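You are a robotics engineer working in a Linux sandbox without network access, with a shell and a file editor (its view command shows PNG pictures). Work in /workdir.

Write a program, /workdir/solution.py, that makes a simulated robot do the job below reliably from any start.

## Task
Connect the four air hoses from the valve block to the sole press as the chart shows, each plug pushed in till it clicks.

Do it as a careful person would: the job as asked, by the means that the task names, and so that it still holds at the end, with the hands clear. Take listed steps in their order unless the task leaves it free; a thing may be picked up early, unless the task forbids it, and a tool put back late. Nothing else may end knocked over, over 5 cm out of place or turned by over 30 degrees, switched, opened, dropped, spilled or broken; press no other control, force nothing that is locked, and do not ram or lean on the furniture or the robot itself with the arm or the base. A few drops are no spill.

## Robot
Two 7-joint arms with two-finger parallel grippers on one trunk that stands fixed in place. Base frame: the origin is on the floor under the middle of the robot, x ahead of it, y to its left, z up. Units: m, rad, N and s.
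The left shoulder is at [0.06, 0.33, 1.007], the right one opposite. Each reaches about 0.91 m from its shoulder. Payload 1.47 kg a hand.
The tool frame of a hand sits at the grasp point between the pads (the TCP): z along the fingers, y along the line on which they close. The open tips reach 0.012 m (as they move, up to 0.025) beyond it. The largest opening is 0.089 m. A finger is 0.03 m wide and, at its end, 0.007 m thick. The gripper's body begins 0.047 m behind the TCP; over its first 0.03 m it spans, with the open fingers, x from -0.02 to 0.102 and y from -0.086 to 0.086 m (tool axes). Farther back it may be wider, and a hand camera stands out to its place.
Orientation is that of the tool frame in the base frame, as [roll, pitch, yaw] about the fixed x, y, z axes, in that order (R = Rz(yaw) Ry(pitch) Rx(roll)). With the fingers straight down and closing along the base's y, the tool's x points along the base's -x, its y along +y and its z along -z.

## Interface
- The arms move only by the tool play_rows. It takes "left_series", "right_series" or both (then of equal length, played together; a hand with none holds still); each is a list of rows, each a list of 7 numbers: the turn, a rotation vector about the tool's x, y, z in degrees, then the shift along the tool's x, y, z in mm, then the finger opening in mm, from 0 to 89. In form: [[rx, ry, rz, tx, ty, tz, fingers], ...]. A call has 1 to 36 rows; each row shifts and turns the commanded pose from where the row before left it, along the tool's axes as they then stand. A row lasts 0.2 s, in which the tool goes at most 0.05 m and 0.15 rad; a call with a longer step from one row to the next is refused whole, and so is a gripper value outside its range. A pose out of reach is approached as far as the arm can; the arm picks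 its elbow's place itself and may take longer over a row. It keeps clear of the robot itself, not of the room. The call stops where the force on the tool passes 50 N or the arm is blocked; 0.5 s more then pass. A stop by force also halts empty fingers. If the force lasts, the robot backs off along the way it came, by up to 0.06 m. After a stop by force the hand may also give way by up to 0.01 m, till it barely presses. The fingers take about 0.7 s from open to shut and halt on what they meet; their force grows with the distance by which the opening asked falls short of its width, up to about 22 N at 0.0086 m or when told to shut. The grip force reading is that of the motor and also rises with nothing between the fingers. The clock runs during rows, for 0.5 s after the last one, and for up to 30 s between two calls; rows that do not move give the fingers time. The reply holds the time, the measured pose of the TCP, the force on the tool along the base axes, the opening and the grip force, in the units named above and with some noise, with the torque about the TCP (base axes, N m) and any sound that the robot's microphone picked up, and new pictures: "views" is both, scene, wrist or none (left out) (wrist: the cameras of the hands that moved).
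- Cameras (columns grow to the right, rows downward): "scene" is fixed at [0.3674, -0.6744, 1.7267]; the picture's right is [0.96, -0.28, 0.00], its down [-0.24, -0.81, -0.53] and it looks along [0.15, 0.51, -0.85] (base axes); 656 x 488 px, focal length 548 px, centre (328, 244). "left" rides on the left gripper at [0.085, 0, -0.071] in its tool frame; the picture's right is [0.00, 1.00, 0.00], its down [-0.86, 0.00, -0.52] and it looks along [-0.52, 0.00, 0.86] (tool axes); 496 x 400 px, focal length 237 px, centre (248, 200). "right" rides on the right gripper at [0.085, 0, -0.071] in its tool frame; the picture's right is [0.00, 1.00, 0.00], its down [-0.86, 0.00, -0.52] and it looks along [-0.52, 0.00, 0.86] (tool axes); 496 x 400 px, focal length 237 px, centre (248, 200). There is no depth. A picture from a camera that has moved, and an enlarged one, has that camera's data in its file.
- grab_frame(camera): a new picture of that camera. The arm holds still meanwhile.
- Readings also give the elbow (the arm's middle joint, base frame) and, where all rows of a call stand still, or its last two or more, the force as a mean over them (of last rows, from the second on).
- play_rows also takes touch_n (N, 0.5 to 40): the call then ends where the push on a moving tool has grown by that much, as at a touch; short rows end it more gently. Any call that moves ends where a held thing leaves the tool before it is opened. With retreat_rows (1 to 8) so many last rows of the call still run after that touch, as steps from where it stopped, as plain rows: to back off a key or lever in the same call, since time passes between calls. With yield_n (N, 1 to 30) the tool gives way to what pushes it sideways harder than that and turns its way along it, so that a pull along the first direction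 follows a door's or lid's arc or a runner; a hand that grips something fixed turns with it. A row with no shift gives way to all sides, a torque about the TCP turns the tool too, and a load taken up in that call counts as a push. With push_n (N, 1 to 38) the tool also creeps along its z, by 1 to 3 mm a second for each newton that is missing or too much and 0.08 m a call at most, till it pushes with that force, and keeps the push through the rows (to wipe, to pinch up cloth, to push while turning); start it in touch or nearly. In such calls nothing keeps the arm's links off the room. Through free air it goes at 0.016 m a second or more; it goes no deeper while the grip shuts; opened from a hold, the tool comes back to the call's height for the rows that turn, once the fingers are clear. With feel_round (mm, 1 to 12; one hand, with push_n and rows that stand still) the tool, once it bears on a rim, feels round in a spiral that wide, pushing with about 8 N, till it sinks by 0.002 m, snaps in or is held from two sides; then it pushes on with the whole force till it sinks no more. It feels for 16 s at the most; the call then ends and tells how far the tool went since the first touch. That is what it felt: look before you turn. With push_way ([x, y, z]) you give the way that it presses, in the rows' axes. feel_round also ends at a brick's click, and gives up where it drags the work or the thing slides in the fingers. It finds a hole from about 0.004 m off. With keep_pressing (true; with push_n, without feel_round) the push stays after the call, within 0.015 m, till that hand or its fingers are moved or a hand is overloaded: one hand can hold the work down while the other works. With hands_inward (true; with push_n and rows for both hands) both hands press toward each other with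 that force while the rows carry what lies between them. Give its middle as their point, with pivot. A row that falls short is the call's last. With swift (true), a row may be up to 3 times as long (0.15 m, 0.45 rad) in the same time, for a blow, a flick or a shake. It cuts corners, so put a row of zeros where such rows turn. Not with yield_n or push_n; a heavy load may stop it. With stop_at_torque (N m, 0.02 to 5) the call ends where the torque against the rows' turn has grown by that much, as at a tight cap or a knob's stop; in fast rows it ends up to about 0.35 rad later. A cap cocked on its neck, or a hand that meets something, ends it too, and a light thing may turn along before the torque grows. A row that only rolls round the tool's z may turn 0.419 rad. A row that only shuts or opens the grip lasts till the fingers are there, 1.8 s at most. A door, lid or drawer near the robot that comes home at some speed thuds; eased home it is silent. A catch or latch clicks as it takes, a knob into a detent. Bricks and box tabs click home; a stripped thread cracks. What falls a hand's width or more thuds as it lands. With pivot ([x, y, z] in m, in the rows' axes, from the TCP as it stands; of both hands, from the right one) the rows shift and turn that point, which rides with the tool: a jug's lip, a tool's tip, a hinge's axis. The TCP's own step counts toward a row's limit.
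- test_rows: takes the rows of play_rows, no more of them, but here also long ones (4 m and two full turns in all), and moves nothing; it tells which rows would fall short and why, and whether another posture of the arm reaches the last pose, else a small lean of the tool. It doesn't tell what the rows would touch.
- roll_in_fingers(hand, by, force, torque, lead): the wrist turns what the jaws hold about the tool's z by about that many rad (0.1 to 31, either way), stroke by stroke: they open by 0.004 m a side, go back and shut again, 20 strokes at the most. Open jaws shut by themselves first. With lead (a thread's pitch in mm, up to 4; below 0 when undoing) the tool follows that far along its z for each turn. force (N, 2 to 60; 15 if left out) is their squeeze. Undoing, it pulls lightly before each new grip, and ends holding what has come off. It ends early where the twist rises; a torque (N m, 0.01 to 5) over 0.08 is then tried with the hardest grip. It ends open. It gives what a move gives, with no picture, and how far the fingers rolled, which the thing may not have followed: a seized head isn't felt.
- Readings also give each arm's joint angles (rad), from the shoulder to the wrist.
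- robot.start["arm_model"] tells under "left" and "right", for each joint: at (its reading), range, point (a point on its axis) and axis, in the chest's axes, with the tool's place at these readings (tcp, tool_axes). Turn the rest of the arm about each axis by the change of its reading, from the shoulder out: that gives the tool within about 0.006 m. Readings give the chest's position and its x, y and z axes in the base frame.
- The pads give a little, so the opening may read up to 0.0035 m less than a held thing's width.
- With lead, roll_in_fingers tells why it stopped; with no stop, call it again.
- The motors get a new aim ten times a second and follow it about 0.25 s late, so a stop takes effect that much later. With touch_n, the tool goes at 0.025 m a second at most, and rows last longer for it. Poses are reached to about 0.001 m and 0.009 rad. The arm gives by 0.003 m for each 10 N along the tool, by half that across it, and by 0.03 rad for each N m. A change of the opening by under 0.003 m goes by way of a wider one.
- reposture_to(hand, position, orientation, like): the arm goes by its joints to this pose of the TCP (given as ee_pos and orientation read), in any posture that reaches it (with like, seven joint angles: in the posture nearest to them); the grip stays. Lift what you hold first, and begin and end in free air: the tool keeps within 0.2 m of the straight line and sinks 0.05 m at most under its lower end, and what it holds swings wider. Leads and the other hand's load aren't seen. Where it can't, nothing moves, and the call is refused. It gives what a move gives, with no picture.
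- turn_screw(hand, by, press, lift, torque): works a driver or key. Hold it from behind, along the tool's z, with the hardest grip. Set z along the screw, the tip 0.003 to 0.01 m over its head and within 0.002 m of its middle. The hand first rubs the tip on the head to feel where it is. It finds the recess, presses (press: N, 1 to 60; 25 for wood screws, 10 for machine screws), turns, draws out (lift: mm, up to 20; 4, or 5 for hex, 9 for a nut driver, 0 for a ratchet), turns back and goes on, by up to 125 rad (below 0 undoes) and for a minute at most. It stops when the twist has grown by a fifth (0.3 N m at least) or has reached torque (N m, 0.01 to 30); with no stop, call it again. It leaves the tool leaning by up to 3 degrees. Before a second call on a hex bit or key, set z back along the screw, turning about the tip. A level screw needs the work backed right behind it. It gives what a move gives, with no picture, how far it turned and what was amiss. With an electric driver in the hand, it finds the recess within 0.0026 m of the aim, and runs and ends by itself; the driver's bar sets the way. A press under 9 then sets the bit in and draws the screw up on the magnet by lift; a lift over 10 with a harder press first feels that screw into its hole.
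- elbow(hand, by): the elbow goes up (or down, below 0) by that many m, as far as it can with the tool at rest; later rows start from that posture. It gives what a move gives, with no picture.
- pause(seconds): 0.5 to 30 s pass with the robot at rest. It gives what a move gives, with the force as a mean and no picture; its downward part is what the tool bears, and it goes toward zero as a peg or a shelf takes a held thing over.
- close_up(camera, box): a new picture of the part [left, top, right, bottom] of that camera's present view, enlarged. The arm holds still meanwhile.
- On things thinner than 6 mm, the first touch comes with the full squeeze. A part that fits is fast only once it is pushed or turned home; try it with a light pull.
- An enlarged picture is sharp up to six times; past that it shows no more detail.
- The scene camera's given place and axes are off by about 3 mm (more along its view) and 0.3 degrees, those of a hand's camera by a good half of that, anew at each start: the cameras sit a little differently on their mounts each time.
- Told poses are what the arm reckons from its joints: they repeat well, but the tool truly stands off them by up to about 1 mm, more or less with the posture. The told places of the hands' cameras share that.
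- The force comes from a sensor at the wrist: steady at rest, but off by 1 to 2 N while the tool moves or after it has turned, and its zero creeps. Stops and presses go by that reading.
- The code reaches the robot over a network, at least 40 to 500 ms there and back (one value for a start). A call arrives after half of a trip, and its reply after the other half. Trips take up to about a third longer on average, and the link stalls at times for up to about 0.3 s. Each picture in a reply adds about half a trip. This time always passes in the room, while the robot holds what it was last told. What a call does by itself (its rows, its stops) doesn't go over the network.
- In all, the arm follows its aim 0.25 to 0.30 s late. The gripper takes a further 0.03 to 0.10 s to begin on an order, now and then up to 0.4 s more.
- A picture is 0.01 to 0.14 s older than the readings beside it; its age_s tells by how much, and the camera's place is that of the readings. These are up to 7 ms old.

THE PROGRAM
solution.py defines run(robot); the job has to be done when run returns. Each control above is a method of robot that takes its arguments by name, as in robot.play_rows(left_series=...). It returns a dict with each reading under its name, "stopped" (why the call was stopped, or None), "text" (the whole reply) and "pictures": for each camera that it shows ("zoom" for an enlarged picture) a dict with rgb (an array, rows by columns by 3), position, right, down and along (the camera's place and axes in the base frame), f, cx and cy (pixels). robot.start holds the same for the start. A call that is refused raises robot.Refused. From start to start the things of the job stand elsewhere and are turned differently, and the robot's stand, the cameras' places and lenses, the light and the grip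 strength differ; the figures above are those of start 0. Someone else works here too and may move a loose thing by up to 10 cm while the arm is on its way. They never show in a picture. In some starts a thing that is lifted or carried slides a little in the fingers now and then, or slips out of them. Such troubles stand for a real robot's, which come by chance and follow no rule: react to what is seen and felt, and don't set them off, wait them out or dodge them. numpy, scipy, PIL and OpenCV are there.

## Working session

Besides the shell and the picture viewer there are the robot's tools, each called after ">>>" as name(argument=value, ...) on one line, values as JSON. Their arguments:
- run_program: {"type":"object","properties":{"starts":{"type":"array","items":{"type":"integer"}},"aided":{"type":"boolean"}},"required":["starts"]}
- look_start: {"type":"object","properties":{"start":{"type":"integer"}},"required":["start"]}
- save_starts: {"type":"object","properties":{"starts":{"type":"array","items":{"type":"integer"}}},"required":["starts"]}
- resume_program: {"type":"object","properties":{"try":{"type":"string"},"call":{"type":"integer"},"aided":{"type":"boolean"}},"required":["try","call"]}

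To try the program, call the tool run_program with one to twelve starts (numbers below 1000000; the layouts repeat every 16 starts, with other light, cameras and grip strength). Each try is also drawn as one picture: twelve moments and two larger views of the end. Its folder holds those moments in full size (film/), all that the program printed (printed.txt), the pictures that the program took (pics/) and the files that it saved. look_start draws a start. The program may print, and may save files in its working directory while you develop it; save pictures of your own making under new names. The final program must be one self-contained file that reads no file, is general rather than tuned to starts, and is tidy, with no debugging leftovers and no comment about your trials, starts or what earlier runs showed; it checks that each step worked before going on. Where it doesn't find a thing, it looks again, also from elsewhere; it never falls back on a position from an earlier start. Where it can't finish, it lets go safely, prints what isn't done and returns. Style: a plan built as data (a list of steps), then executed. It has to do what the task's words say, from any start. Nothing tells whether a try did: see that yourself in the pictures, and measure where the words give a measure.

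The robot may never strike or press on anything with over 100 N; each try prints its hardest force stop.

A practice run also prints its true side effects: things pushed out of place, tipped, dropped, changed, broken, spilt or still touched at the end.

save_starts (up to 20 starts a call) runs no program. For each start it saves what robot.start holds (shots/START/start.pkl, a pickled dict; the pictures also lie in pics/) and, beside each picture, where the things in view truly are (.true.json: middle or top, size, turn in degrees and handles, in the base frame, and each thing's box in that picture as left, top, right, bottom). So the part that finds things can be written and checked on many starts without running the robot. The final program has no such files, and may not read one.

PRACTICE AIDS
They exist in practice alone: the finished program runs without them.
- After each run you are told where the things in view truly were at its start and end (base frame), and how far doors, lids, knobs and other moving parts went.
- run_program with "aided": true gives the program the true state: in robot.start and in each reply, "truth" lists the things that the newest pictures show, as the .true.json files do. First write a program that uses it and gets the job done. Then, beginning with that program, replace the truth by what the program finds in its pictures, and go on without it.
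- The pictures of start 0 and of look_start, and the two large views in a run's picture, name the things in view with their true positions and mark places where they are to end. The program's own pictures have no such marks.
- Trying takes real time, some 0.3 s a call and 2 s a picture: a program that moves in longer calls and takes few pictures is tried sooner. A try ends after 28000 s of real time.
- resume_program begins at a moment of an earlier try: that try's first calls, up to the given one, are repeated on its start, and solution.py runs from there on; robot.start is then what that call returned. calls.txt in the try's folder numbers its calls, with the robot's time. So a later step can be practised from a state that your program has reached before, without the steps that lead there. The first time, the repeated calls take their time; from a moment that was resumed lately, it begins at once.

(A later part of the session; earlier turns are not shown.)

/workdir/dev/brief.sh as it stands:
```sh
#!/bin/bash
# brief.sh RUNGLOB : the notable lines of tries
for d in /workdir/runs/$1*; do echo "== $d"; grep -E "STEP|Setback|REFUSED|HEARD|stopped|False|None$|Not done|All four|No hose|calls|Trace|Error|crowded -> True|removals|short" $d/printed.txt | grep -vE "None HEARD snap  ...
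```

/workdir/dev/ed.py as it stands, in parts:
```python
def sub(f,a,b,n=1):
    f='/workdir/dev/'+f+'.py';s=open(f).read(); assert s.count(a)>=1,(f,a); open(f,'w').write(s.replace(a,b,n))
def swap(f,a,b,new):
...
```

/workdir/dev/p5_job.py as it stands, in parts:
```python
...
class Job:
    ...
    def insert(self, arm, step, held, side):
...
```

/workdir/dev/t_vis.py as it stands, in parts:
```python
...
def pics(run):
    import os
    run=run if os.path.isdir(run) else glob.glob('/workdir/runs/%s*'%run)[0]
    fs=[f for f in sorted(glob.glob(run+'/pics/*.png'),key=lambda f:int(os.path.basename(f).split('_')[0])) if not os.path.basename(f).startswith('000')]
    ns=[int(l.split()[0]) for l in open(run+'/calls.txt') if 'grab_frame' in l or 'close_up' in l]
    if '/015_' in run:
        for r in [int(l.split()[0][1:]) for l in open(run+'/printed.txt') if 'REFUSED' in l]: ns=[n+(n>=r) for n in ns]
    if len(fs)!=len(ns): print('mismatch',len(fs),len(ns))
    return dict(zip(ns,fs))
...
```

View /tmp/m.png

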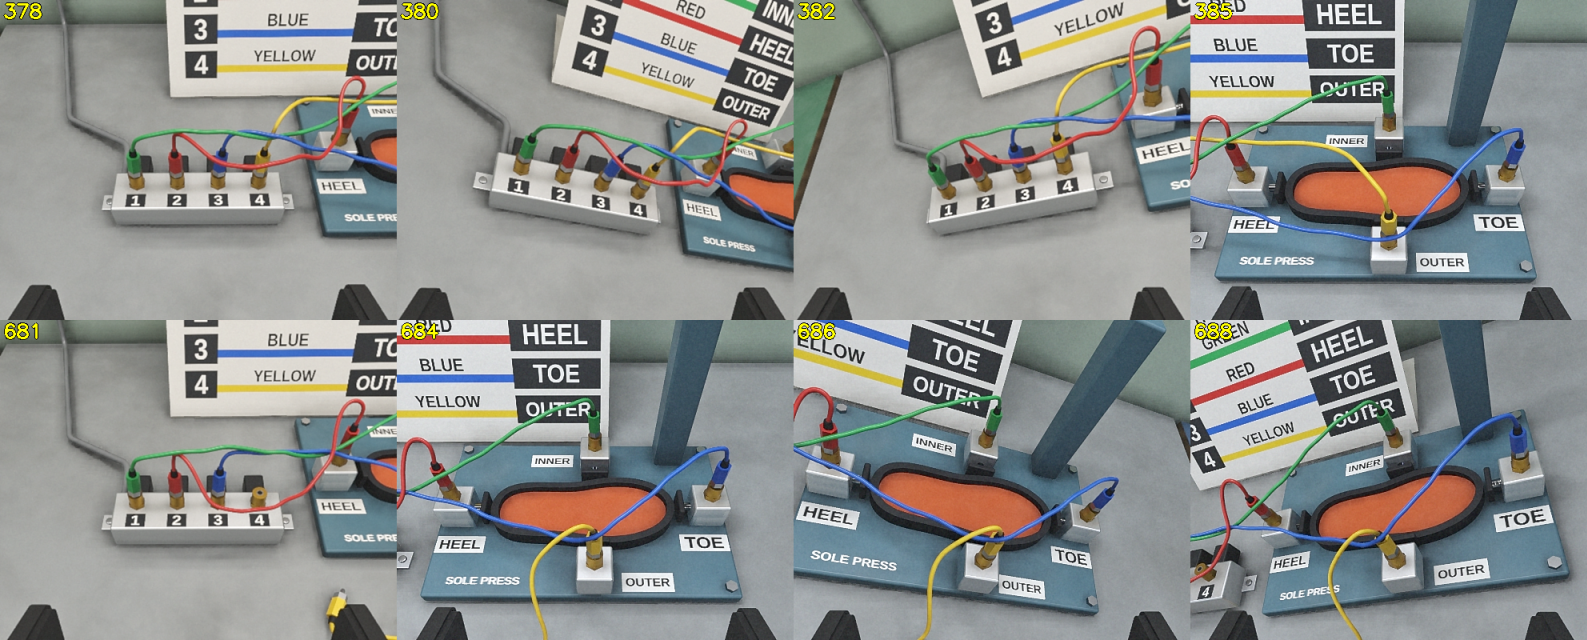

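```bash
cd /workdir && awk '/^#566/{p=1} p' runs/016_start3/printed.txt | grep -v supports | cut -c1-130 | sed -n 1,75p; python dev/show.py 016_start3 585-672 cols=5 s=.65
```

```text
#566 t=1082 STEP ('yellow', '4', 'OUTER')
  #569 t=1085 measure_plug yellow -> P([0.5245 0.1538 0.7505] z=[ 0.916 -0.401  0.03 ] room 1.000)
  #570 t=1088 find_plugs yellow -> [P([0.5245 0.1538 0.7505] z=[ 0.916 -0.401  0.03 ] room 1.000)]
  #570 t=1088 best_routes -> [R(left c3.9 l45 s170), R(left c8.7 l45 s190)]
  #573 t=1093 measure_plug yellow -> P([0.5245 0.1541 0.7505] z=[ 0.917 -0.399  0.031] room 1.000)
  #575 t=1095 measure_plug yellow -> P([0.5249 0.1545 0.7494] z=[ 0.918 -0.396  0.006] room 1.000)
   #579 play_rows stopped in row 16 (left hand): the force on the tool changed by as much as was asked; the commanded pose now lie
   #581 grip left 0 [0.5213 0.1559 0.7699] w 0.0156 27.6 q [ 0.84  0.62 -0.58  2.61 -0.35 -0.86  0.43]
  #582 t=1105 measure_held -> P([-0.0117  0.0004  0.0175] z=[0.707 0.007 0.707])
  #587 t=1117 measure_held -> P([-0.0131 -0.0002  0.018 ] z=[0.721 0.027 0.693])
     socket [0.6525 0.2391 0.7983] 0.9
  #589 t=1118 measure_held -> P([-0.013  -0.0002  0.0183] z=[0.72  0.019 0.694])
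     socket [0.6545 0.2387 0.7974] 0.72
  #589 t=1118 line_up -> [[0.6538 0.2388 0.7974], P([-0.013  -0.0002  0.0183] z=[0.72  0.019 0.694])]
      aim-pose [ 0.3 -0.8  0.8] pos [0.6325 0.2421 0.8309] F [ 0.11  0.67 -1.21] w 0.0156 26.6
      aim-pose [ 0.5 -1.3 -0.5] pos [0.6323 0.2426 0.8272] F [-0.32  1.07  1.58] w 0.0156 26.5
      aim-pose [ 0.1 -1.  -1. ] pos [0.6322 0.2425 0.8262] F [0.05 1.08 2.55] w 0.0156 27.2
      aim-pose [-0.3 -0.6 -2.3] pos [0.632  0.2424 0.8253] F [0.4  1.04 4.41] w 0.0156 26.6
      aim-pose [-0.9 -0.8 -3.5] pos [0.6321 0.2428 0.8243] F [-0.05  0.27  6.56] w 0.0156 26.6
      aim-pose [-1.5 -0.6 -5.1] pos [0.632  0.2425 0.8237] F [0.94 0.6  8.55] w 0.0156 27.2
      aim-pose [-1.4 -0.8 -6.9] pos [0.6317 0.2428 0.8233] F [-0.53  0.47 11.69] w 0.0156 26.7
      aim-pose [-2.2 -0.8 -8.8] pos [0.6316 0.2428 0.823 ] F [-0.11  0.66 14.75] w 0.0156 27.1
      aim-pose [ -2.7  -0.7 -10.8] pos [0.6315 0.2428 0.8228] F [-1.52  0.6  18.34] w 0.0156 26.4
      aim-pose [-0.  -1.1  2. ] pos [0.6322 0.2426 0.8237] F [ 4.4   1.4  -3.88] w 0.0156 27.4
      aim-pose [ 0.7 -0.9  0.1] pos [0.6322 0.2427 0.8237] F [ 0.59  0.91 -0.73] w 0.0156 26.6
  #603 t=1136 push -> False
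  #604 t=1136 measure_held -> P([-0.0128 -0.0003  0.0182] z=[0.717 0.017 0.697])
   #605 grip left 0.024 [0.6322 0.2426 0.8237] w 0.0244 0.0 q [ 1.28  0.78 -1.1   2.17  2.26  0.46  1.46]
   #609 grip left 0 [0.6357 0.2422 0.8236] w 0.0156 27.2 q [ 1.28  0.79 -1.1   2.15  2.22  0.47  1.47]
      aim-pose [ 0.5 -0.7  0.8] pos [0.6357 0.2422 0.8236] F [ 0.25  1.05 -1.05] w 0.0156 26.8
      aim-pose [ 0.6 -0.7 -2.2] pos [0.6356 0.2422 0.8236] F [-2.11  0.81  4.48] w 0.0156 26.7
      aim-pose [-0.5 -0.7 -4.1] pos [0.6353 0.2422 0.8233] F [0.59 1.24 6.49] w 0.0156 27.1
      aim-pose [-0.9 -0.6 -6.3] pos [0.6352 0.2423 0.8233] F [-0.17  0.5   9.88] w 0.0156 26.5
      aim-pose [-1.5 -0.8 -8.2] pos [0.6351 0.2424 0.823 ] F [-1.69  0.36 13.15] w 0.0156 26.6
      aim-pose [ -2.8  -0.8 -10.4] pos [0.6351 0.2422 0.823 ] F [-1.13  0.53 15.91] w 0.0156 26.8
      aim-pose [ -3.7  -0.8 -12.3] pos [0.6349 0.2421 0.8227] F [-0.37  0.92 18.3 ] w 0.0156 26.7
      aim-pose [-0.7 -1.2  0.5] pos [0.6356 0.2419 0.8235] F [ 3.26  1.42 -1.07] w 0.0156 27.0
      aim-pose [ 0.2 -1.1  0.5] pos [0.6356 0.2419 0.8235] F [ 3.21  1.43 -1.07] w 0.0156 26.7
      aim-pose [ 1.4 -1.   0.7] pos [0.6353 0.2419 0.8233] F [ 0.92  1.08 -0.67] w 0.0156 26.9
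  #619 t=1156 push -> False
  #620 t=1156 measure_held -> P([-0.0106  0.0002  0.0155] z=[0.714 0.007 0.7  ])
   #621 grip left 0.024 [0.6357 0.2409 0.8233] w 0.0244 0.1 q [ 1.27  0.79 -1.09  2.15  2.24  0.46  1.46]
   #625 grip left 0 [0.6352 0.2425 0.8245] w 0.0156 26.7 q [ 1.29  0.8  -1.11  2.16  2.23  0.48  1.47]
      aim-pose [ 0.4 -0.6 -0.1] pos [0.6352 0.2424 0.8245] F [ 0.49  0.79 -0.44] w 0.0156 27.1
      aim-pose [ 0.6 -0.7 -3. ] pos [0.635  0.2425 0.8244] F [-2.03  0.46  4.88] w 0.0156 27.2
      aim-pose [-0.7 -0.6 -5. ] pos [0.6348 0.2424 0.8242] F [0.66 0.99 6.61] w 0.0156 26.9
      aim-pose [-1.1 -0.6 -7.1] pos [0.6347 0.2425 0.8241] F [0.05 0.18 9.77] w 0.0156 27.6
      aim-pose [-1.7 -0.7 -9.1] pos [0.6346 0.2425 0.8239] F [-0.17  0.48 14.09] w 0.0156 27.1
      aim-pose [ -2.4  -0.6 -11. ] pos [0.6345 0.2424 0.8236] F [-1.51  0.3  17.71] w 0.0156 27.2
      aim-pose [ -3.5  -0.7 -13. ] pos [0.6343 0.2424 0.8234] F [-0.27  0.58 19.04] w 0.0156 27.2
      aim-pose [-0.6 -1.1 -0.2] pos [0.635  0.2422 0.8242] F [ 3.02  1.08 -0.53] w 0.0156 26.8
      aim-pose [ 0.1 -1.1 -0.3] pos [0.635  0.2422 0.8242] F [ 3.09  1.12 -0.7 ] w 0.0156 27.0
      aim-pose [ 0.8 -0.9 -0.4] pos [0.6351 0.2422 0.8242] F [0.36 0.62 1.8 ] w 0.0156 26.5
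  #635 t=1176 push -> False
  #636 t=1176 measure_held -> P([-0.0099 -0.0006  0.0162] z=[0.691 0.001 0.723])
   #637 grip left 0.024 [0.635  0.2413 0.8236] w 0.0244 0.0 q [ 1.28  0.79 -1.1   2.16  2.23  0.47  1.46]
   #641 grip left 0 [0.6352 0.2417 0.8241] w 0.0156 27.1 q [ 1.26  0.76 -1.08  2.14  2.13  0.44  1.54]
      aim-pose [ 1.  -0.7  0.2] pos [0.6352 0.2417 0.8241] F [ 0.86  2.46 -0.07] w 0.0156 27.1
      aim-pose [ 1.2 -0.9 -2.9] pos [0.635  0.2419 0.8242] F [-1.56  2.03  4.78] w 0.0156 26.8
      aim-pose [-0.1 -1.  -5. ] pos [0.6349 0.2419 0.8241] F [-0.82  2.38  7.6 ] w 0.0156 26.9
      aim-pose [-1.1 -1.  -7. ] pos [0.6347 0.242  0.8239] F [-0.09  2.55 10.24] w 0.0156 26.9
      aim-pose [-1.9 -0.9 -9. ] pos [0.6346 0.242  0.8237] F [ 0.95  2.69 12.65] w 0.0156 27.4
      aim-pose [ -2.4  -0.8 -11. ] pos [0.6345 0.2421 0.8235] F [-0.2   1.68 16.33] w 0.0156 27.0
      aim-pose [ -3.2  -1.  -13. ] pos [0.6344 0.2421 0.8233] F [ 0.34  1.65 19.48] w 0.0156 27.2
      aim-pose [-0.1 -1.3  0.2] pos [0.635  0.2416 0.8238] F [ 2.94  3.5  -0.8 ] w 0.0156 27.1
  #649 t=1194 push -> False
  #650 t=1194 measure_held -> P([-0.0105 -0.0001  0.0157] z=[0.671 0.017 0.741])
   #651 grip left 0.024 [0.6344 0.2404 0.824 ] w 0.0244 0.0 q [ 1.27  0.78 -1.08  2.15  2.15  0.44  1.53]
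   #655 grip left 0 [0.6353 0.2418 0.8251] w 0.0156 27.2 q [ 1.25  0.75 -1.07  2.14  2.07  0.43  1.58]
  #655 t=1200 push_home -> False
  #658 t=1203 measure_held -> P([-0.0104  0.      0.0168] z=[0.648 0.011 0.761])
     socket [0.6526 0.2392 0.7982] 0.88
  #660 t=1204 measure_held -> P([-0.0221 -0.001   0.0261] z=[0.64  0.018 0.768])
     socket [0.6533 0.239  0.7979] 0.82
  #660 t=1204 line_up -> [[0.6533 0.239  0.7979], P([-0.0221 -0.001   0.0261] z=[0.64  0.018 0.768])]
```

View /tmp/m.png

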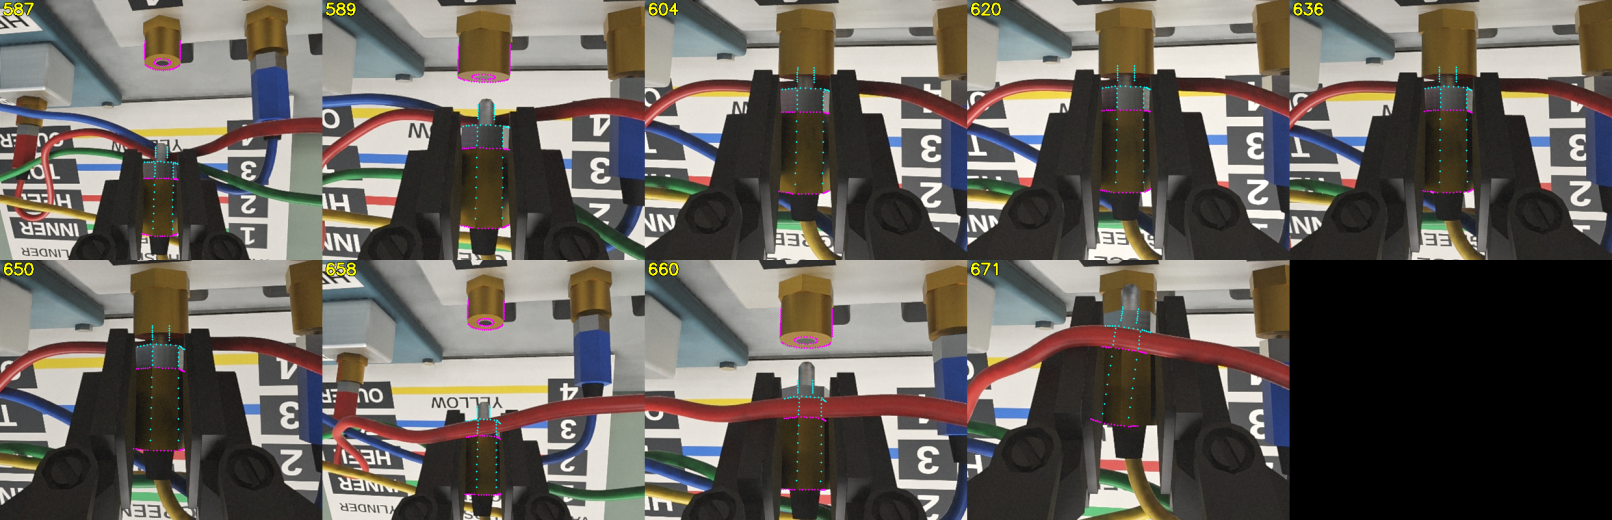

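```bash
cd /workdir && dev/brief.sh 016_start2 110 120 | grep -v "lay_down\|removals -> \[R"; for s in 4 9 6 7; do dev/brief.sh 016_start$s 110 60 | grep -v "lay_down"; done
```

```text
== /workdir/runs/016_start2
  #4 t=8 mount_offset -> None
  #6 t=11 mount_offset -> None
  #12 t=19 mount_offset -> None
#35 ('yellow','4', #37 ('yellow','4', 
#63 ('yellow','4', #107 ('yellow','OUTER', 
  #135 t=234 push -> False
  #136 t=234 push_home -> False
#158 ('blue','TOE', #194 ('blue','3', #195 ('blue','3', 
#217 ('blue','3', #256 ('red','2', #291 ('red','HEEL', #324 ('green','1', #361 ('green','INNER', #362 ('green','INNER', 
  #367 t=647 removals -> []
  #367 t=647 lay_aside -> False
  #384 t=693 draw_out -> None
#388 ('green','INNER', 
  #393 t=713 removals -> []
  #393 t=713 lay_aside -> False
Setback: the left fingers shut on nothing.
#412 ('green','INNER', 
  #417 t=775 removals -> []
  #417 t=775 lay_aside -> False
Setback: the left fingers shut on nothing.
#436 ('green','INNER', 
  #441 t=837 removals -> []
  #441 t=837 lay_aside -> False
  #457 t=881 draw_out -> None
#461 ('green','INNER', 
  #466 t=901 removals -> []
  #466 t=901 lay_aside -> False
   #482 play_rows stopped in row 3 (left hand): the force on the tool changed by as much as was asked; the com
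  #483 t=947 draw_out -> None
   #487 REFUSED reposture_to it found no way there; nothing moved
   #490 REFUSED reposture_to it found no way there; nothing moved
#496 ('yellow','4', #502 ('yellow','4', 
   #540 play_rows stopped in row 2 (left hand): the force on the tool changed by as much as was asked; the com
  #541 t=1059 draw_out -> None
#545 ('yellow','4', 
  #563 t=1094 measure_plug yellow -> None
  #586 t=1158 draw_out -> None
#590 ('yellow','4', 
Setback: the yellow plug sits badly in the fingers.
#615 ('yellow','4', 
  #655 t=1303 push -> False
  #673 t=1327 push -> False
  #691 t=1350 push -> False
  #710 t=1376 push -> False
  #716 t=1384 push_home -> False
  #738 t=1411 push -> False
  #756 t=1436 push -> False
  #774 t=1464 push -> False
  #791 t=1487 push -> False
  #797 t=1494 push_home -> False
  #812 t=1512 push -> False
  #813 t=1512 push_home -> False
  #827 t=1530 push -> False
  #828 t=1530 push_home -> False
  #842 t=1547 push -> False
  #843 t=1547 push_home -> False
  #856 t=1564 push -> False
  #857 t=1564 push_home -> False
  #871 t=1581 push -> False
  #872 t=1581 push_home -> False
Setback: the yellow plug didn't click into 4.
#879 ('yellow','4', 
  #906 t=1664 push -> False
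  #907 t=1664 push_home -> False
  #931 t=1695 push -> False
#949 ('green','1', #951 ('green','1', 
   #975 play_rows None HEARD thud []
#977 ('green','1', 
#1003 ('green','1', 
Setback: the green plug sits badly in the fingers.
#1031 ('green','1', 
#1056 ('green','1', #1099 ('green','INNER', #1100 ('green','INNER', 
  #1105 t=2095 removals -> []
  #1105 t=2095 lay_aside -> False
  #1121 t=2139 draw_out -> None
#1125 ('green','INNER', 
   #1165 REFUSED reposture_to it found no way there; nothing moved
   #1168 REFUSED reposture_to it found no way there; nothing moved
All four hoses are connected.
calls 1174 clock 2248.1 real 2996
== /workdir/runs/016_start4
  #4 t=9 mount_offset -> None
  #10 t=18 mount_offset -> None
#36 ('yellow','4', #75 ('yellow','OUTER', #79 ('yellow','OUTER', 
  #84 t=152 removals -> [R(right c-1.5 l-88 s0), R(left c-1.5 l88 s0), R(left c-1.5 l-88 s0), R(right c-1.2 l-
Setback: the right fingers shut on nothing.
#98 ('yellow','OUTER', 
  #103 t=198 removals -> [R(right c-1.5 l-88 s0), R(left c-1.5 l88 s0), R(left c-1.5 l-88 s0), R(right c-1.2 l
#120 ('yellow','OUTER', #160 ('blue','3', #162 ('blue','3', 
  #171 t=352 removals -> [R(left c-1.5 l-88 s0), R(left c-1.5 l88 s0), R(left c-1.2 l88 s0), R(left c-1.2 l-88
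#187 ('blue','3', #230 ('blue','TOE', #264 ('red','2', #301 ('red','HEEL', #302 ('red','HEEL', 
  #340 t=700 push -> False
  #359 t=730 push -> False
  #377 t=758 push -> False
  #394 t=785 push -> False
  #400 t=794 push_home -> False
#424 ('green','1', #460 ('green','INNER', #461 ('green','INNER', 
  #466 t=919 removals -> []
  #466 t=919 lay_aside -> False
  #473 t=936 removals -> []
  #473 t=936 removals -> [R(right c-0.7 l-88 s0), R(left c-0.7 l-88 s0), R(right c-0.6 l50 s0), R(left c-0.5 l
Setback: the right fingers shut on nothing.
#485 ('green','INNER', 
  #490 t=986 removals -> []
  #490 t=986 lay_aside -> False
  #497 t=1001 removals -> []
  #497 t=1001 removals -> []
  #497 t=1001 removals -> [R(right c-0.9 l-88 s0), R(left c-0.9 l-88 s0), R(right c-0.9 l50 s0), R(left c-0.8 
  #506 t=1040 draw_out -> None
#510 ('green','INNER', 
All four hoses are connected.
calls 558 clock 1161.8 real 1392
== /workdir/runs/016_start9
  #4 t=8 mount_offset -> None
  #10 t=14 mount_offset -> None
#33 ('yellow','4', #70 ('yellow','OUTER', #74 ('yellow','OUTER', 
  #79 t=103 removals -> []
  #79 t=103 lay_aside -> False
  #86 t=113 removals -> []
  #86 t=113 removals -> []
  #86 t=113 removals -> [R(left c-1.1 l88 s0), R(left c-0.8 l88 s0), R(left c-0.5 l88 s0), R(right c0.8 l88 s0
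  #96 t=151 draw_out -> None
#100 ('yellow','OUTER', 
  #105 t=176 removals -> [R(right c-1.5 l-88 s0), R(left c-1.5 l-88 s0), R(right c-1.5 l88 s0), R(left c-1.5 l
#121 ('yellow','OUTER', 
  #126 t=227 removals -> [R(right c-1.5 l88 s0), R(left c-1.5 l-88 s0), R(right c-1.5 l-88 s0), R(left c-1.5 l
#143 ('yellow','OUTER', 
  #148 t=282 removals -> [R(left c-1.5 l-88 s0), R(left c-1.5 l88 s0), R(right c-1.5 l-88 s0), R(right c-1.5 l
   #160 play_rows stopped in row 1 (left hand): the held thing left the tool; the commanded pose is now the me
#165 ('yellow','OUTER', 
  #170 t=327 removals -> [R(left c-1.5 l-88 s0), R(right c-1.5 l-88 s0), R(left c-1.5 l88 s0), R(right c-1.5 l
#187 ('blue','TOE', #224 ('blue','3', #260 ('red','2', #298 ('red','HEEL', #299 ('red','HEEL', 
  #304 t=557 removals -> [R(left c-1.5 l88 s0), R(left c-1.5 l-88 s0), R(right c-1.5 l88 s0), R(right c-1.5 l-
#321 ('red','HEEL', 
  #326 t=611 removals -> [R(left c-1.5 l88 s0), R(left c-1.5 l-88 s0), R(right c-1.5 l-88 s0), R(left c-1.2 l8
#342 ('red','HEEL', #378 ('green','1', #414 ('green','INNER', #457 ('yellow','OUTER', 
All four hoses are connected.
calls 502 clock 932.7 real 1094
== /workdir/runs/016_start6
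  #8 t=14 mount_offset -> None
#30 ('yellow','4', #68 ('yellow','OUTER', #72 ('yellow','OUTER', 
  #77 t=133 removals -> [R(right c-1.5 l-88 s0), R(left c-1.4 l-88 s0), R(left c-1.4 l88 s0), R(right c-1.2 l-
   #88 play_rows stopped in row 1 (right hand): the held thing left the tool; the commanded pose is now the me
#93 ('yellow','OUTER', 
  #98 t=180 removals -> [R(left c-1.5 l-88 s0), R(right c-1.5 l-88 s0), R(left c-1.5 l88 s0), R(left c-1.2 l-8
#115 ('yellow','OUTER', #152 ('blue','TOE', #190 ('blue','3', #225 ('red','2', #261 ('red','HEEL', #298 ('green','INNER', #338 ('green','1', 
All four hoses are connected.
calls 377 clock 760.9 real 870
== /workdir/runs/016_start7
  #4 t=8 mount_offset -> None
  #10 t=14 mount_offset -> None
#33 ('yellow','4', #67 ('yellow','OUTER', #71 ('yellow','OUTER', 
  #76 t=102 removals -> [R(right c-1.5 l-88 s0), R(left c-1.5 l88 s0), R(left c-1.5 l-88 s0), R(right c-1.2 l-
#92 ('yellow','OUTER', #131 ('blue','TOE', #166 ('blue','3', #201 ('red','HEEL', #237 ('red','2', #272 ('green','1', #305 ('green','INNER', 
All four hoses are connected.
calls 350 clock 566.0 real 838
```

View /workdir/runs/016_start2/film.png

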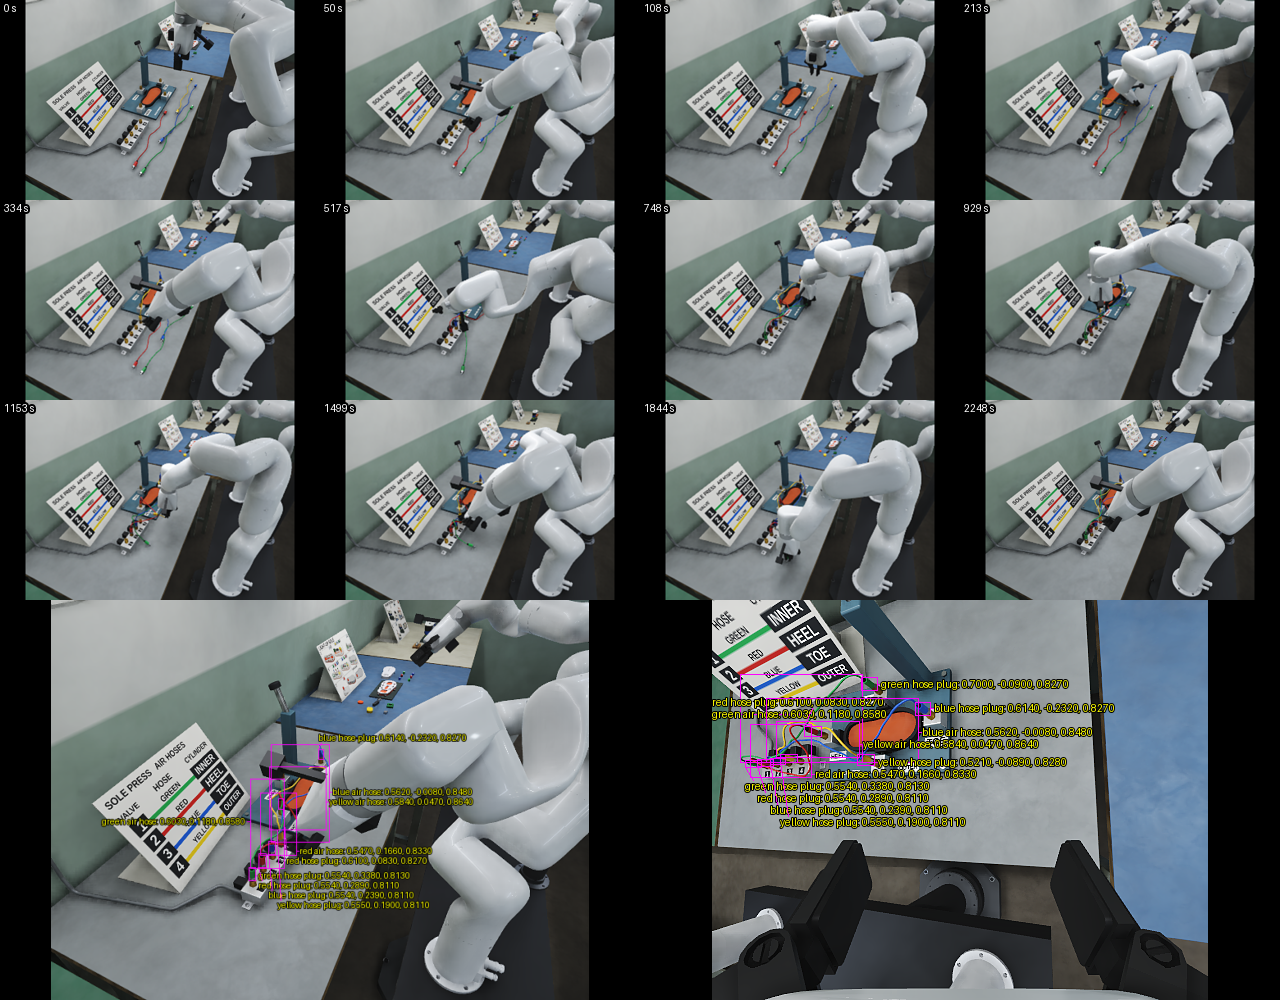

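```bash
cd /workdir && cat > dev/multi.py <<'E'
"""multi.py RUN:n,n-m RUN:... [cols=4] [s=.8] : montage over several runs"""
import sys,glob
sys.path.insert(0,'/workdir/dev')
import cv2,numpy as np,os
opt=dict(a.split('=') for a in sys.argv[1:] if '=' in a)
ims=[]
for a in sys.argv[1:]:
    if '=' in a: continue
    r,sel=a.split(':'); run='/workdir/runs/'+r.replace('_','_start') if 'start' not in r else '/workdir/runs/'+r
    P={int(os.path.basename(f).split('_')[0]):f for f in sorted(glob.glob(run+'/pics/*.png')) if 'scene' not in f}
    for s in sel.split(','):
        if s.endswith('+'): ns=[min(n for n in P if n>=int(s[:-1]))]
        elif s.endswith('<'): ns=[max(n for n in P if n<=int(s[:-1]))]
        else:
            lo,_,hi=s.partition('-'); ns=[n for n in sorted(P) if int(lo)<=n<=int(hi or lo)]
        for n in ns:
            im=(255*(cv2.imread(P[n])/255.)**float(opt.get('g',.8))).astype(np.uint8); t='%s:%d'%(r.split('_')[1],n)
            cv2.putText(im,t,(4,22),0,.8,(0,0,0),4);cv2.putText(im,t,(4,22),0,.8,(0,255,255),2); ims.append(cv2.resize(im,(496,400)))
c=int(opt.get('cols',4));ims+=[ims[0]*0]*(-len(ims)%c)
m=np.vstack([np.hstack(ims[i:i+c]) for i in range(0,len(ims),c)]);s=float(opt.get('s',.8))
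cv2.imwrite('/tmp/m.png',cv2.resize(m,None,fx=s,fy=s,interpolation=cv2.INTER_AREA))
E
python dev/multi.py 016_2:325+,362+ 016_4:37+,76+,425+,461+ 016_9:34+,71+,261+,299+ 016_6:31+,69+ 016_7:34+,68+ 016_10:57+,98+ cols=4 s=.8; for s in 2 4 9 6 7 10; do echo $s; grep -E "find_plugs|STEP" runs/016_start$s/printed.txt | grep -B3 -A1 -E "#(361|75|460|70|298|68|67|97) .*STEP" | cut -c1-200; done
```

```text
2
  #292 t=521 find_plugs red -> [P([0.455  0.0039 0.7479] z=[-0.438 -0.899  0.   ] room 1.000)]
#324 t=578 STEP ('green', '1', 'INNER')
  #326 t=578 find_plugs green -> [P([ 0.4827 -0.0336  0.7479] z=[-0.559 -0.829  0.   ] room 1.000), P([0.4281 0.417  0.7479] z=[-0.5    0.866  0.   ] room 1.000)]
#361 t=640 STEP ('green', 'INNER', '1')
  #362 t=640 find_plugs green -> [P([ 0.4833 -0.0353  0.7479] z=[-0.559 -0.829  0.   ] room 1.000)]
4
  #36 t=55 find_plugs green -> [P([ 0.5212 -0.1196  0.7482] z=[ 0.105 -0.995  0.   ] room 0.030), P([0.4554 0.4114 0.7482] z=[-0.174  0.985  0.   ] room 1.000)]
#36 t=55 STEP ('yellow', '4', 'OUTER')
  #41 t=69 find_plugs yellow -> [P([ 0.5717 -0.0544  0.7648] z=[0.459 0.888 0.003] room 1.000), P([ 0.4395 -0.4314  0.7482] z=[-0.105 -0.995  0.   ] room 1.000)]
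#75 t=141 STEP ('yellow', 'OUTER', '4')
  #79 t=141 find_plugs yellow -> [P([ 0.5008 -0.0804  0.7482] z=[-0.766 -0.643  0.   ] room 0.015)]
--
  #306 t=642 find_plugs red -> [P([0.5203 0.0453 0.7499] z=[-0.143 -0.99   0.016] room 0.022)]
#424 t=840 STEP ('green', '1', 'INNER')
  #426 t=840 find_plugs green -> [P([ 0.5268 -0.105   0.7482] z=[ 0.242 -0.97   0.   ] room 1.000), P([0.4557 0.4114 0.7482] z=[-0.174  0.985  0.   ] room 1.000)]
#460 t=911 STEP ('green', 'INNER', '1')
  #461 t=911 find_plugs green -> [P([ 0.5237 -0.1018  0.7482] z=[ 0.242 -0.97   0.   ] room 1.000)]
9
  #33 t=38 find_plugs green -> [P([ 0.384  -0.1119  0.7467] z=[ 0.035 -0.999  0.   ] room 1.000), P([0.4404 0.4082 0.7467] z=[-0.105  0.995  0.   ] room 1.000)]
#33 t=38 STEP ('yellow', '4', 'OUTER')
  #35 t=38 find_plugs yellow -> [P([ 0.4627 -0.0175  0.7467] z=[-0.174  0.985  0.   ] room 1.000), P([ 0.5551 -0.4177  0.7467] z=[ 0.242 -0.97   0.   ] room 1.000)]
#70 t=96 STEP ('yellow', 'OUTER', '4')
  #74 t=96 find_plugs yellow -> [P([ 0.5296 -0.1116  0.7467] z=[-0.669 -0.743  0.   ] room 1.000)]
--
  #225 t=433 find_plugs blue -> [P([0.3992 0.13   0.7467] z=[-0.438  0.899  0.   ] room 1.000)]
#260 t=492 STEP ('red', '2', 'HEEL')
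  #263 t=492 find_plugs red -> [P([0.4992 0.3428 0.7467] z=[-0.035  0.999  0.   ] room 1.000), P([ 0.5073 -0.0449  0.7467] z=[-0.035 -0.999  0.   ] room 0.016)]
#298 t=550 STEP ('red', 'HEEL', '2')
  #299 t=550 find_plugs red -> [P([ 0.5134 -0.0318  0.7467] z=[-0.559 -0.829  0.   ] room 0.009)]
6
  #30 t=43 find_plugs green -> [P([ 0.4262 -0.2599  0.7475] z=[-0.105 -0.995  0.   ] room 1.000), P([0.443  0.2688 0.7475] z=[-0.035  0.999  0.   ] room 1.000)]
#30 t=43 STEP ('yellow', '4', 'OUTER')
  #32 t=43 find_plugs yellow -> [P([ 0.5199 -0.043   0.7475] z=[-0.035  0.999  0.   ] room 1.000), P([ 0.5522 -0.453   0.7475] z=[ 0.105 -0.995  0.   ] room 1.000)]
#68 t=123 STEP ('yellow', 'OUTER', '4')
  #72 t=123 find_plugs yellow -> [P([ 0.5788 -0.0881  0.7475] z=[-0.766 -0.643  0.   ] room 1.000)]
--
  #227 t=456 find_plugs red -> [P([0.5676 0.0492 0.7475] z=[-0.105 -0.995  0.   ] room 1.000), P([0.6025 0.4378 0.7475] z=[0.105 0.995 0.   ] room 1.000)]
#261 t=526 STEP ('red', 'HEEL', '2')
  #262 t=526 find_plugs red -> [P([ 0.5348 -0.0093  0.7475] z=[-0.719 -0.695  0.   ] room 1.000)]
#298 t=597 STEP ('green', 'INNER', '1')
  #300 t=597 find_plugs green -> [P([ 0.4255 -0.2504  0.7475] z=[-0.035 -0.999  0.   ] room 1.000), P([0.4433 0.269  0.7475] z=[-0.035  0.999  0.   ] room 1.000)]
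7
  #33 t=39 find_plugs green -> [P([ 0.3857 -0.1257  0.7476] z=[-0.5   -0.866  0.   ] room 1.000), P([0.5418 0.3721 0.7476] z=[0.035 0.999 0.   ] room 1.000)]
#33 t=39 STEP ('yellow', '4', 'OUTER')
  #35 t=39 find_plugs yellow -> [P([ 0.3435 -0.1339  0.7476] z=[-0.766  0.643  0.   ] room 1.000), P([ 0.5317 -0.4796  0.7476] z=[ 0.035 -0.999  0.   ] room 1.000)]
#67 t=95 STEP ('yellow', 'OUTER', '4')
  #71 t=95 find_plugs yellow -> [P([ 0.5175 -0.0965  0.7476] z=[-0.809 -0.588  0.   ] room 1.000)]
10
  #38 t=45 find_plugs yellow -> [P([ 0.5241 -0.0524  0.7503] z=[0.012 1.    0.029] room 0.009), P([ 0.5549 -0.4559  0.751 ] z=[ 0.117 -0.993  0.016] room 0.012)]
#56 t=89 STEP ('yellow', 'OUTER', '4')
  #64 t=99 find_plugs yellow -> [P([ 0.524  -0.0581  0.75  ] z=[-0.017  0.999  0.029] room 0.009), P([ 0.5171 -0.4627  0.7505] z=[-0.156 -0.987  0.033] room 1.000)]
#97 t=154 STEP ('yellow', '4', 'OUTER')
  #98 t=154 find_plugs yellow -> [P([ 0.5296 -0.0569  0.7475] z=[0.105 0.995 0.   ] room 0.009)]
```

View /tmp/m.png

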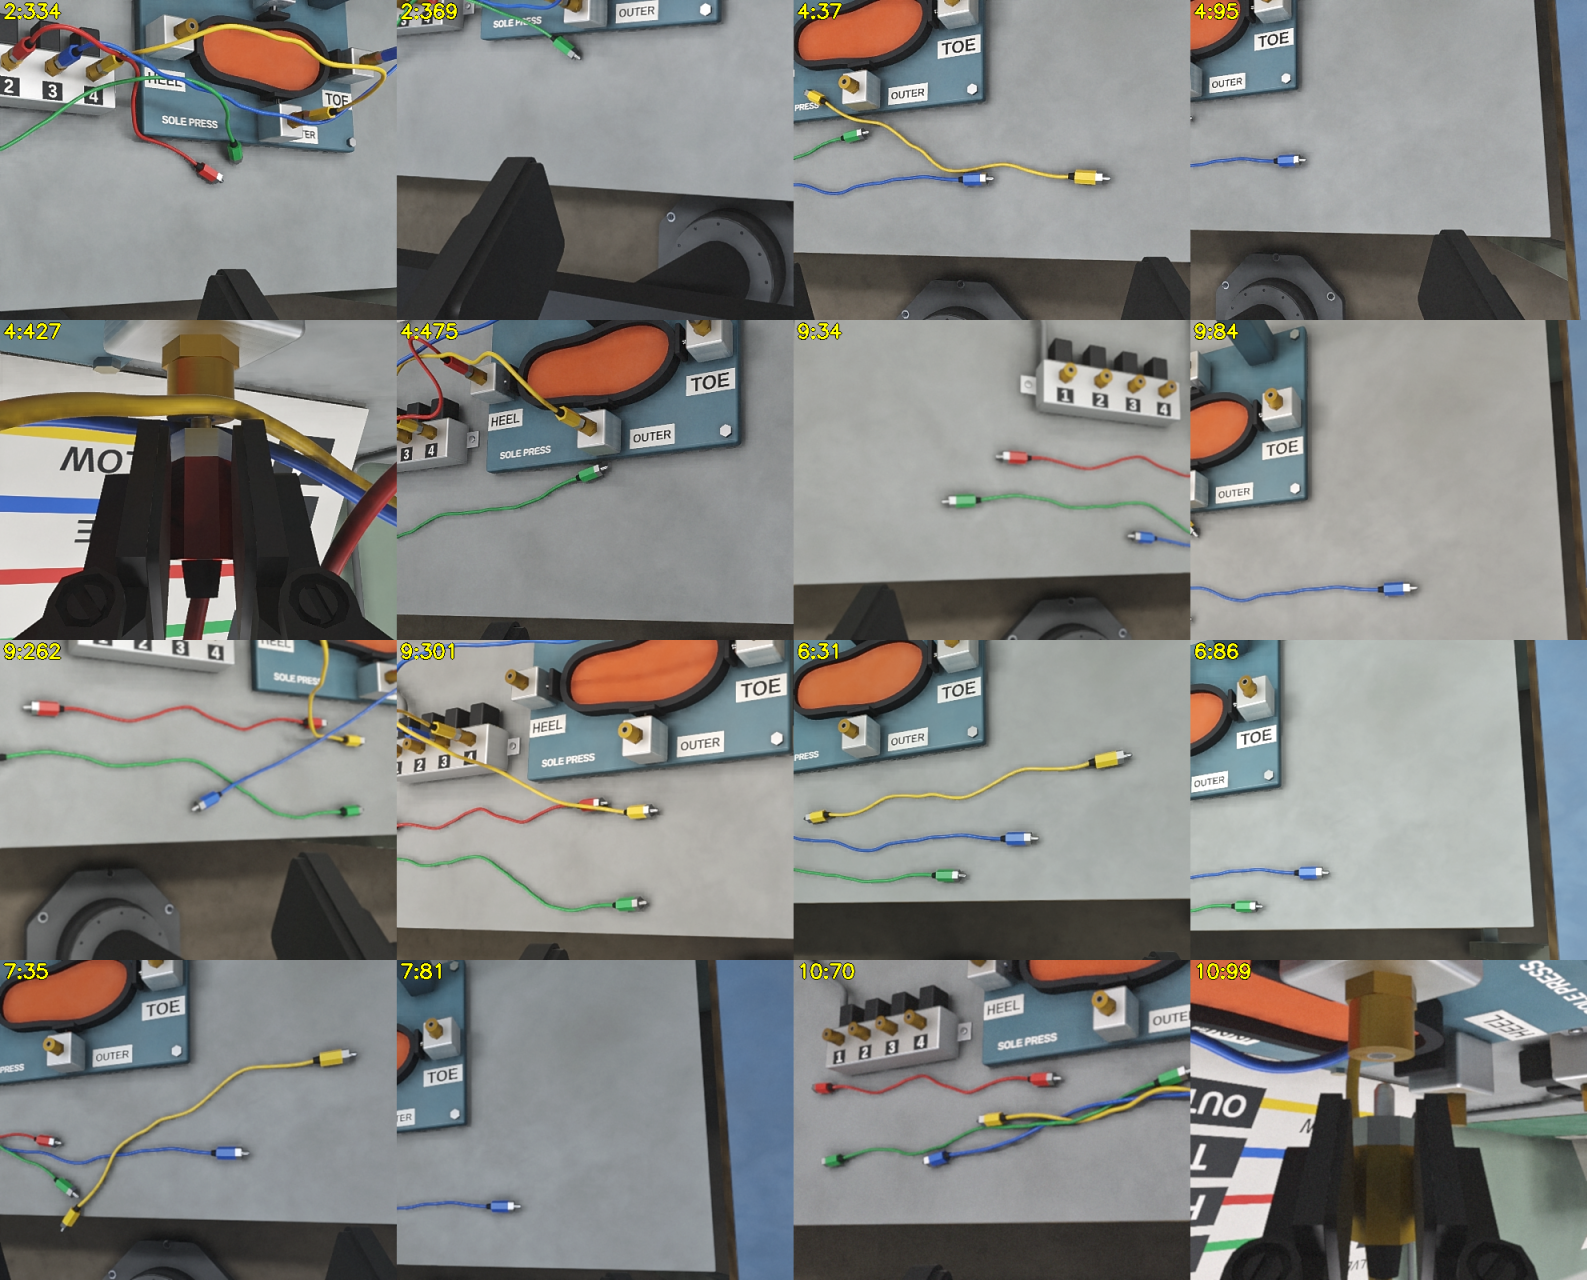

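```bash
cd /workdir && cat dev/t_vis.py | head -40; sed -i 's|^import cv2,numpy as np,os|from t_vis import *|; s|^    P={.*|    P=pics(run)|' dev/multi.py && python dev/multi.py 016_2:325+,362 016_4:37+,79,425+,461 016_9:35,74,261+,299 016_6:32,72 016_7:35,71 016_10:57+,98 cols=4 s=.8
```

```text
import sys,glob,pickle,json,time
exec(open('dev/p1_geo.py').read()+open('dev/p2_vision.py').read())
sys.path.insert(0,'dev'); from geo import load
def V(f,off=(0,0,0)):
    p=load(f);return View(p,grey_gains(p['rgb']),off)
def draw(v,pose,outline,scale=2,gamma=.6):
    im=cv2.resize((255*np.clip(v.rgb[:,:,::-1]/255.,0,1)**gamma).astype(np.uint8),None,fx=scale,fy=scale,interpolation=cv2.INTER_CUBIC)
    e=outline(placed(inverse(pose),v.eye))
    for (u,w),t in zip((v.project(placed(pose,e.points))+.5)*scale-.5,e.tinted): cv2.circle(im,(int(round(u)),int(round(w))),1,(255,0,255) if t else (0,255,255),-1)
    return im
def pics(run):
    import os
    run=run if os.path.isdir(run) else glob.glob('/workdir/runs/%s*'%run)[0]
    fs=[f for f in sorted(glob.glob(run+'/pics/*.png'),key=lambda f:int(os.path.basename(f).split('_')[0])) if not os.path.basename(f).startswith('000')]
    ns=[int(l.split()[0]) for l in open(run+'/calls.txt') if 'grab_frame' in l or 'close_up' in l]
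    if '/015_' in run:
        for r in [int(l.split()[0][1:]) for l in open(run+'/printed.txt') if 'REFUSED' in l]: ns=[n+(n>=r) for n in ns]
    if len(fs)!=len(ns): print('mismatch',len(fs),len(ns))
    return dict(zip(ns,fs))
if __name__=='__main__':
  for s in list(range(32))+[48,64]:
    out=[]
    for c in('scene','left','right'):
        v=V(f'shots/{s}/pics/000_{c}');r=[spot_fixture(v,F,.74) for F in(VALVE_BLOCK,SOLE_PRESS)];ch=read_chart(v)
        out.append(' '.join('-' if x is None else '%.3f,%.3f'%tuple(x.place[:2]) for x in r)+' '+('-' if ch is None else ''.join(a+b[0]+c[0] for a,b,c in ch)))
    print(s,' | '.join(out))
  P='runs/008_start0/pics/'
  L=[V(P+n) for n in('000_left','002_left','015_left')];R=[V(P+n) for n in('000_right','005_right','007_right')]
  ol,orr=mount_offset(L),mount_offset(R);print(ol,orr,mount_offset(L[2:]),mount_offset(R[2:]))
  print(read_chart(V(P+'018_left')),read_chart(V(P+'019_zoom')))
  for n,o,F in(('016_zoom',ol,VALVE_BLOCK),('015_left',ol,VALVE_BLOCK),('008_zoom',orr,SOLE_PRESS),('007_right',orr,SOLE_PRESS)):
    v=V(P+n,o);r=spot_fixture(V(P+'000_scene'),F,.74);m=measure_fixture(v,F,r);print(n,m.place,heading(m.axes[:,0]),[socket_mouth(v,p,.018)[1].round(2) for p in placed(m,list(F['ports'].values()))])
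  for n,o in(('002_left',ol),('005_right',orr)):
    v=V(P+n,o)
    for c in COLOURS: print(n,c,[(p.place.round(3).tolist(),int(np.degrees(heading(p.axes[:,2])))) for p in spot_plugs(v,c,.747)])
```

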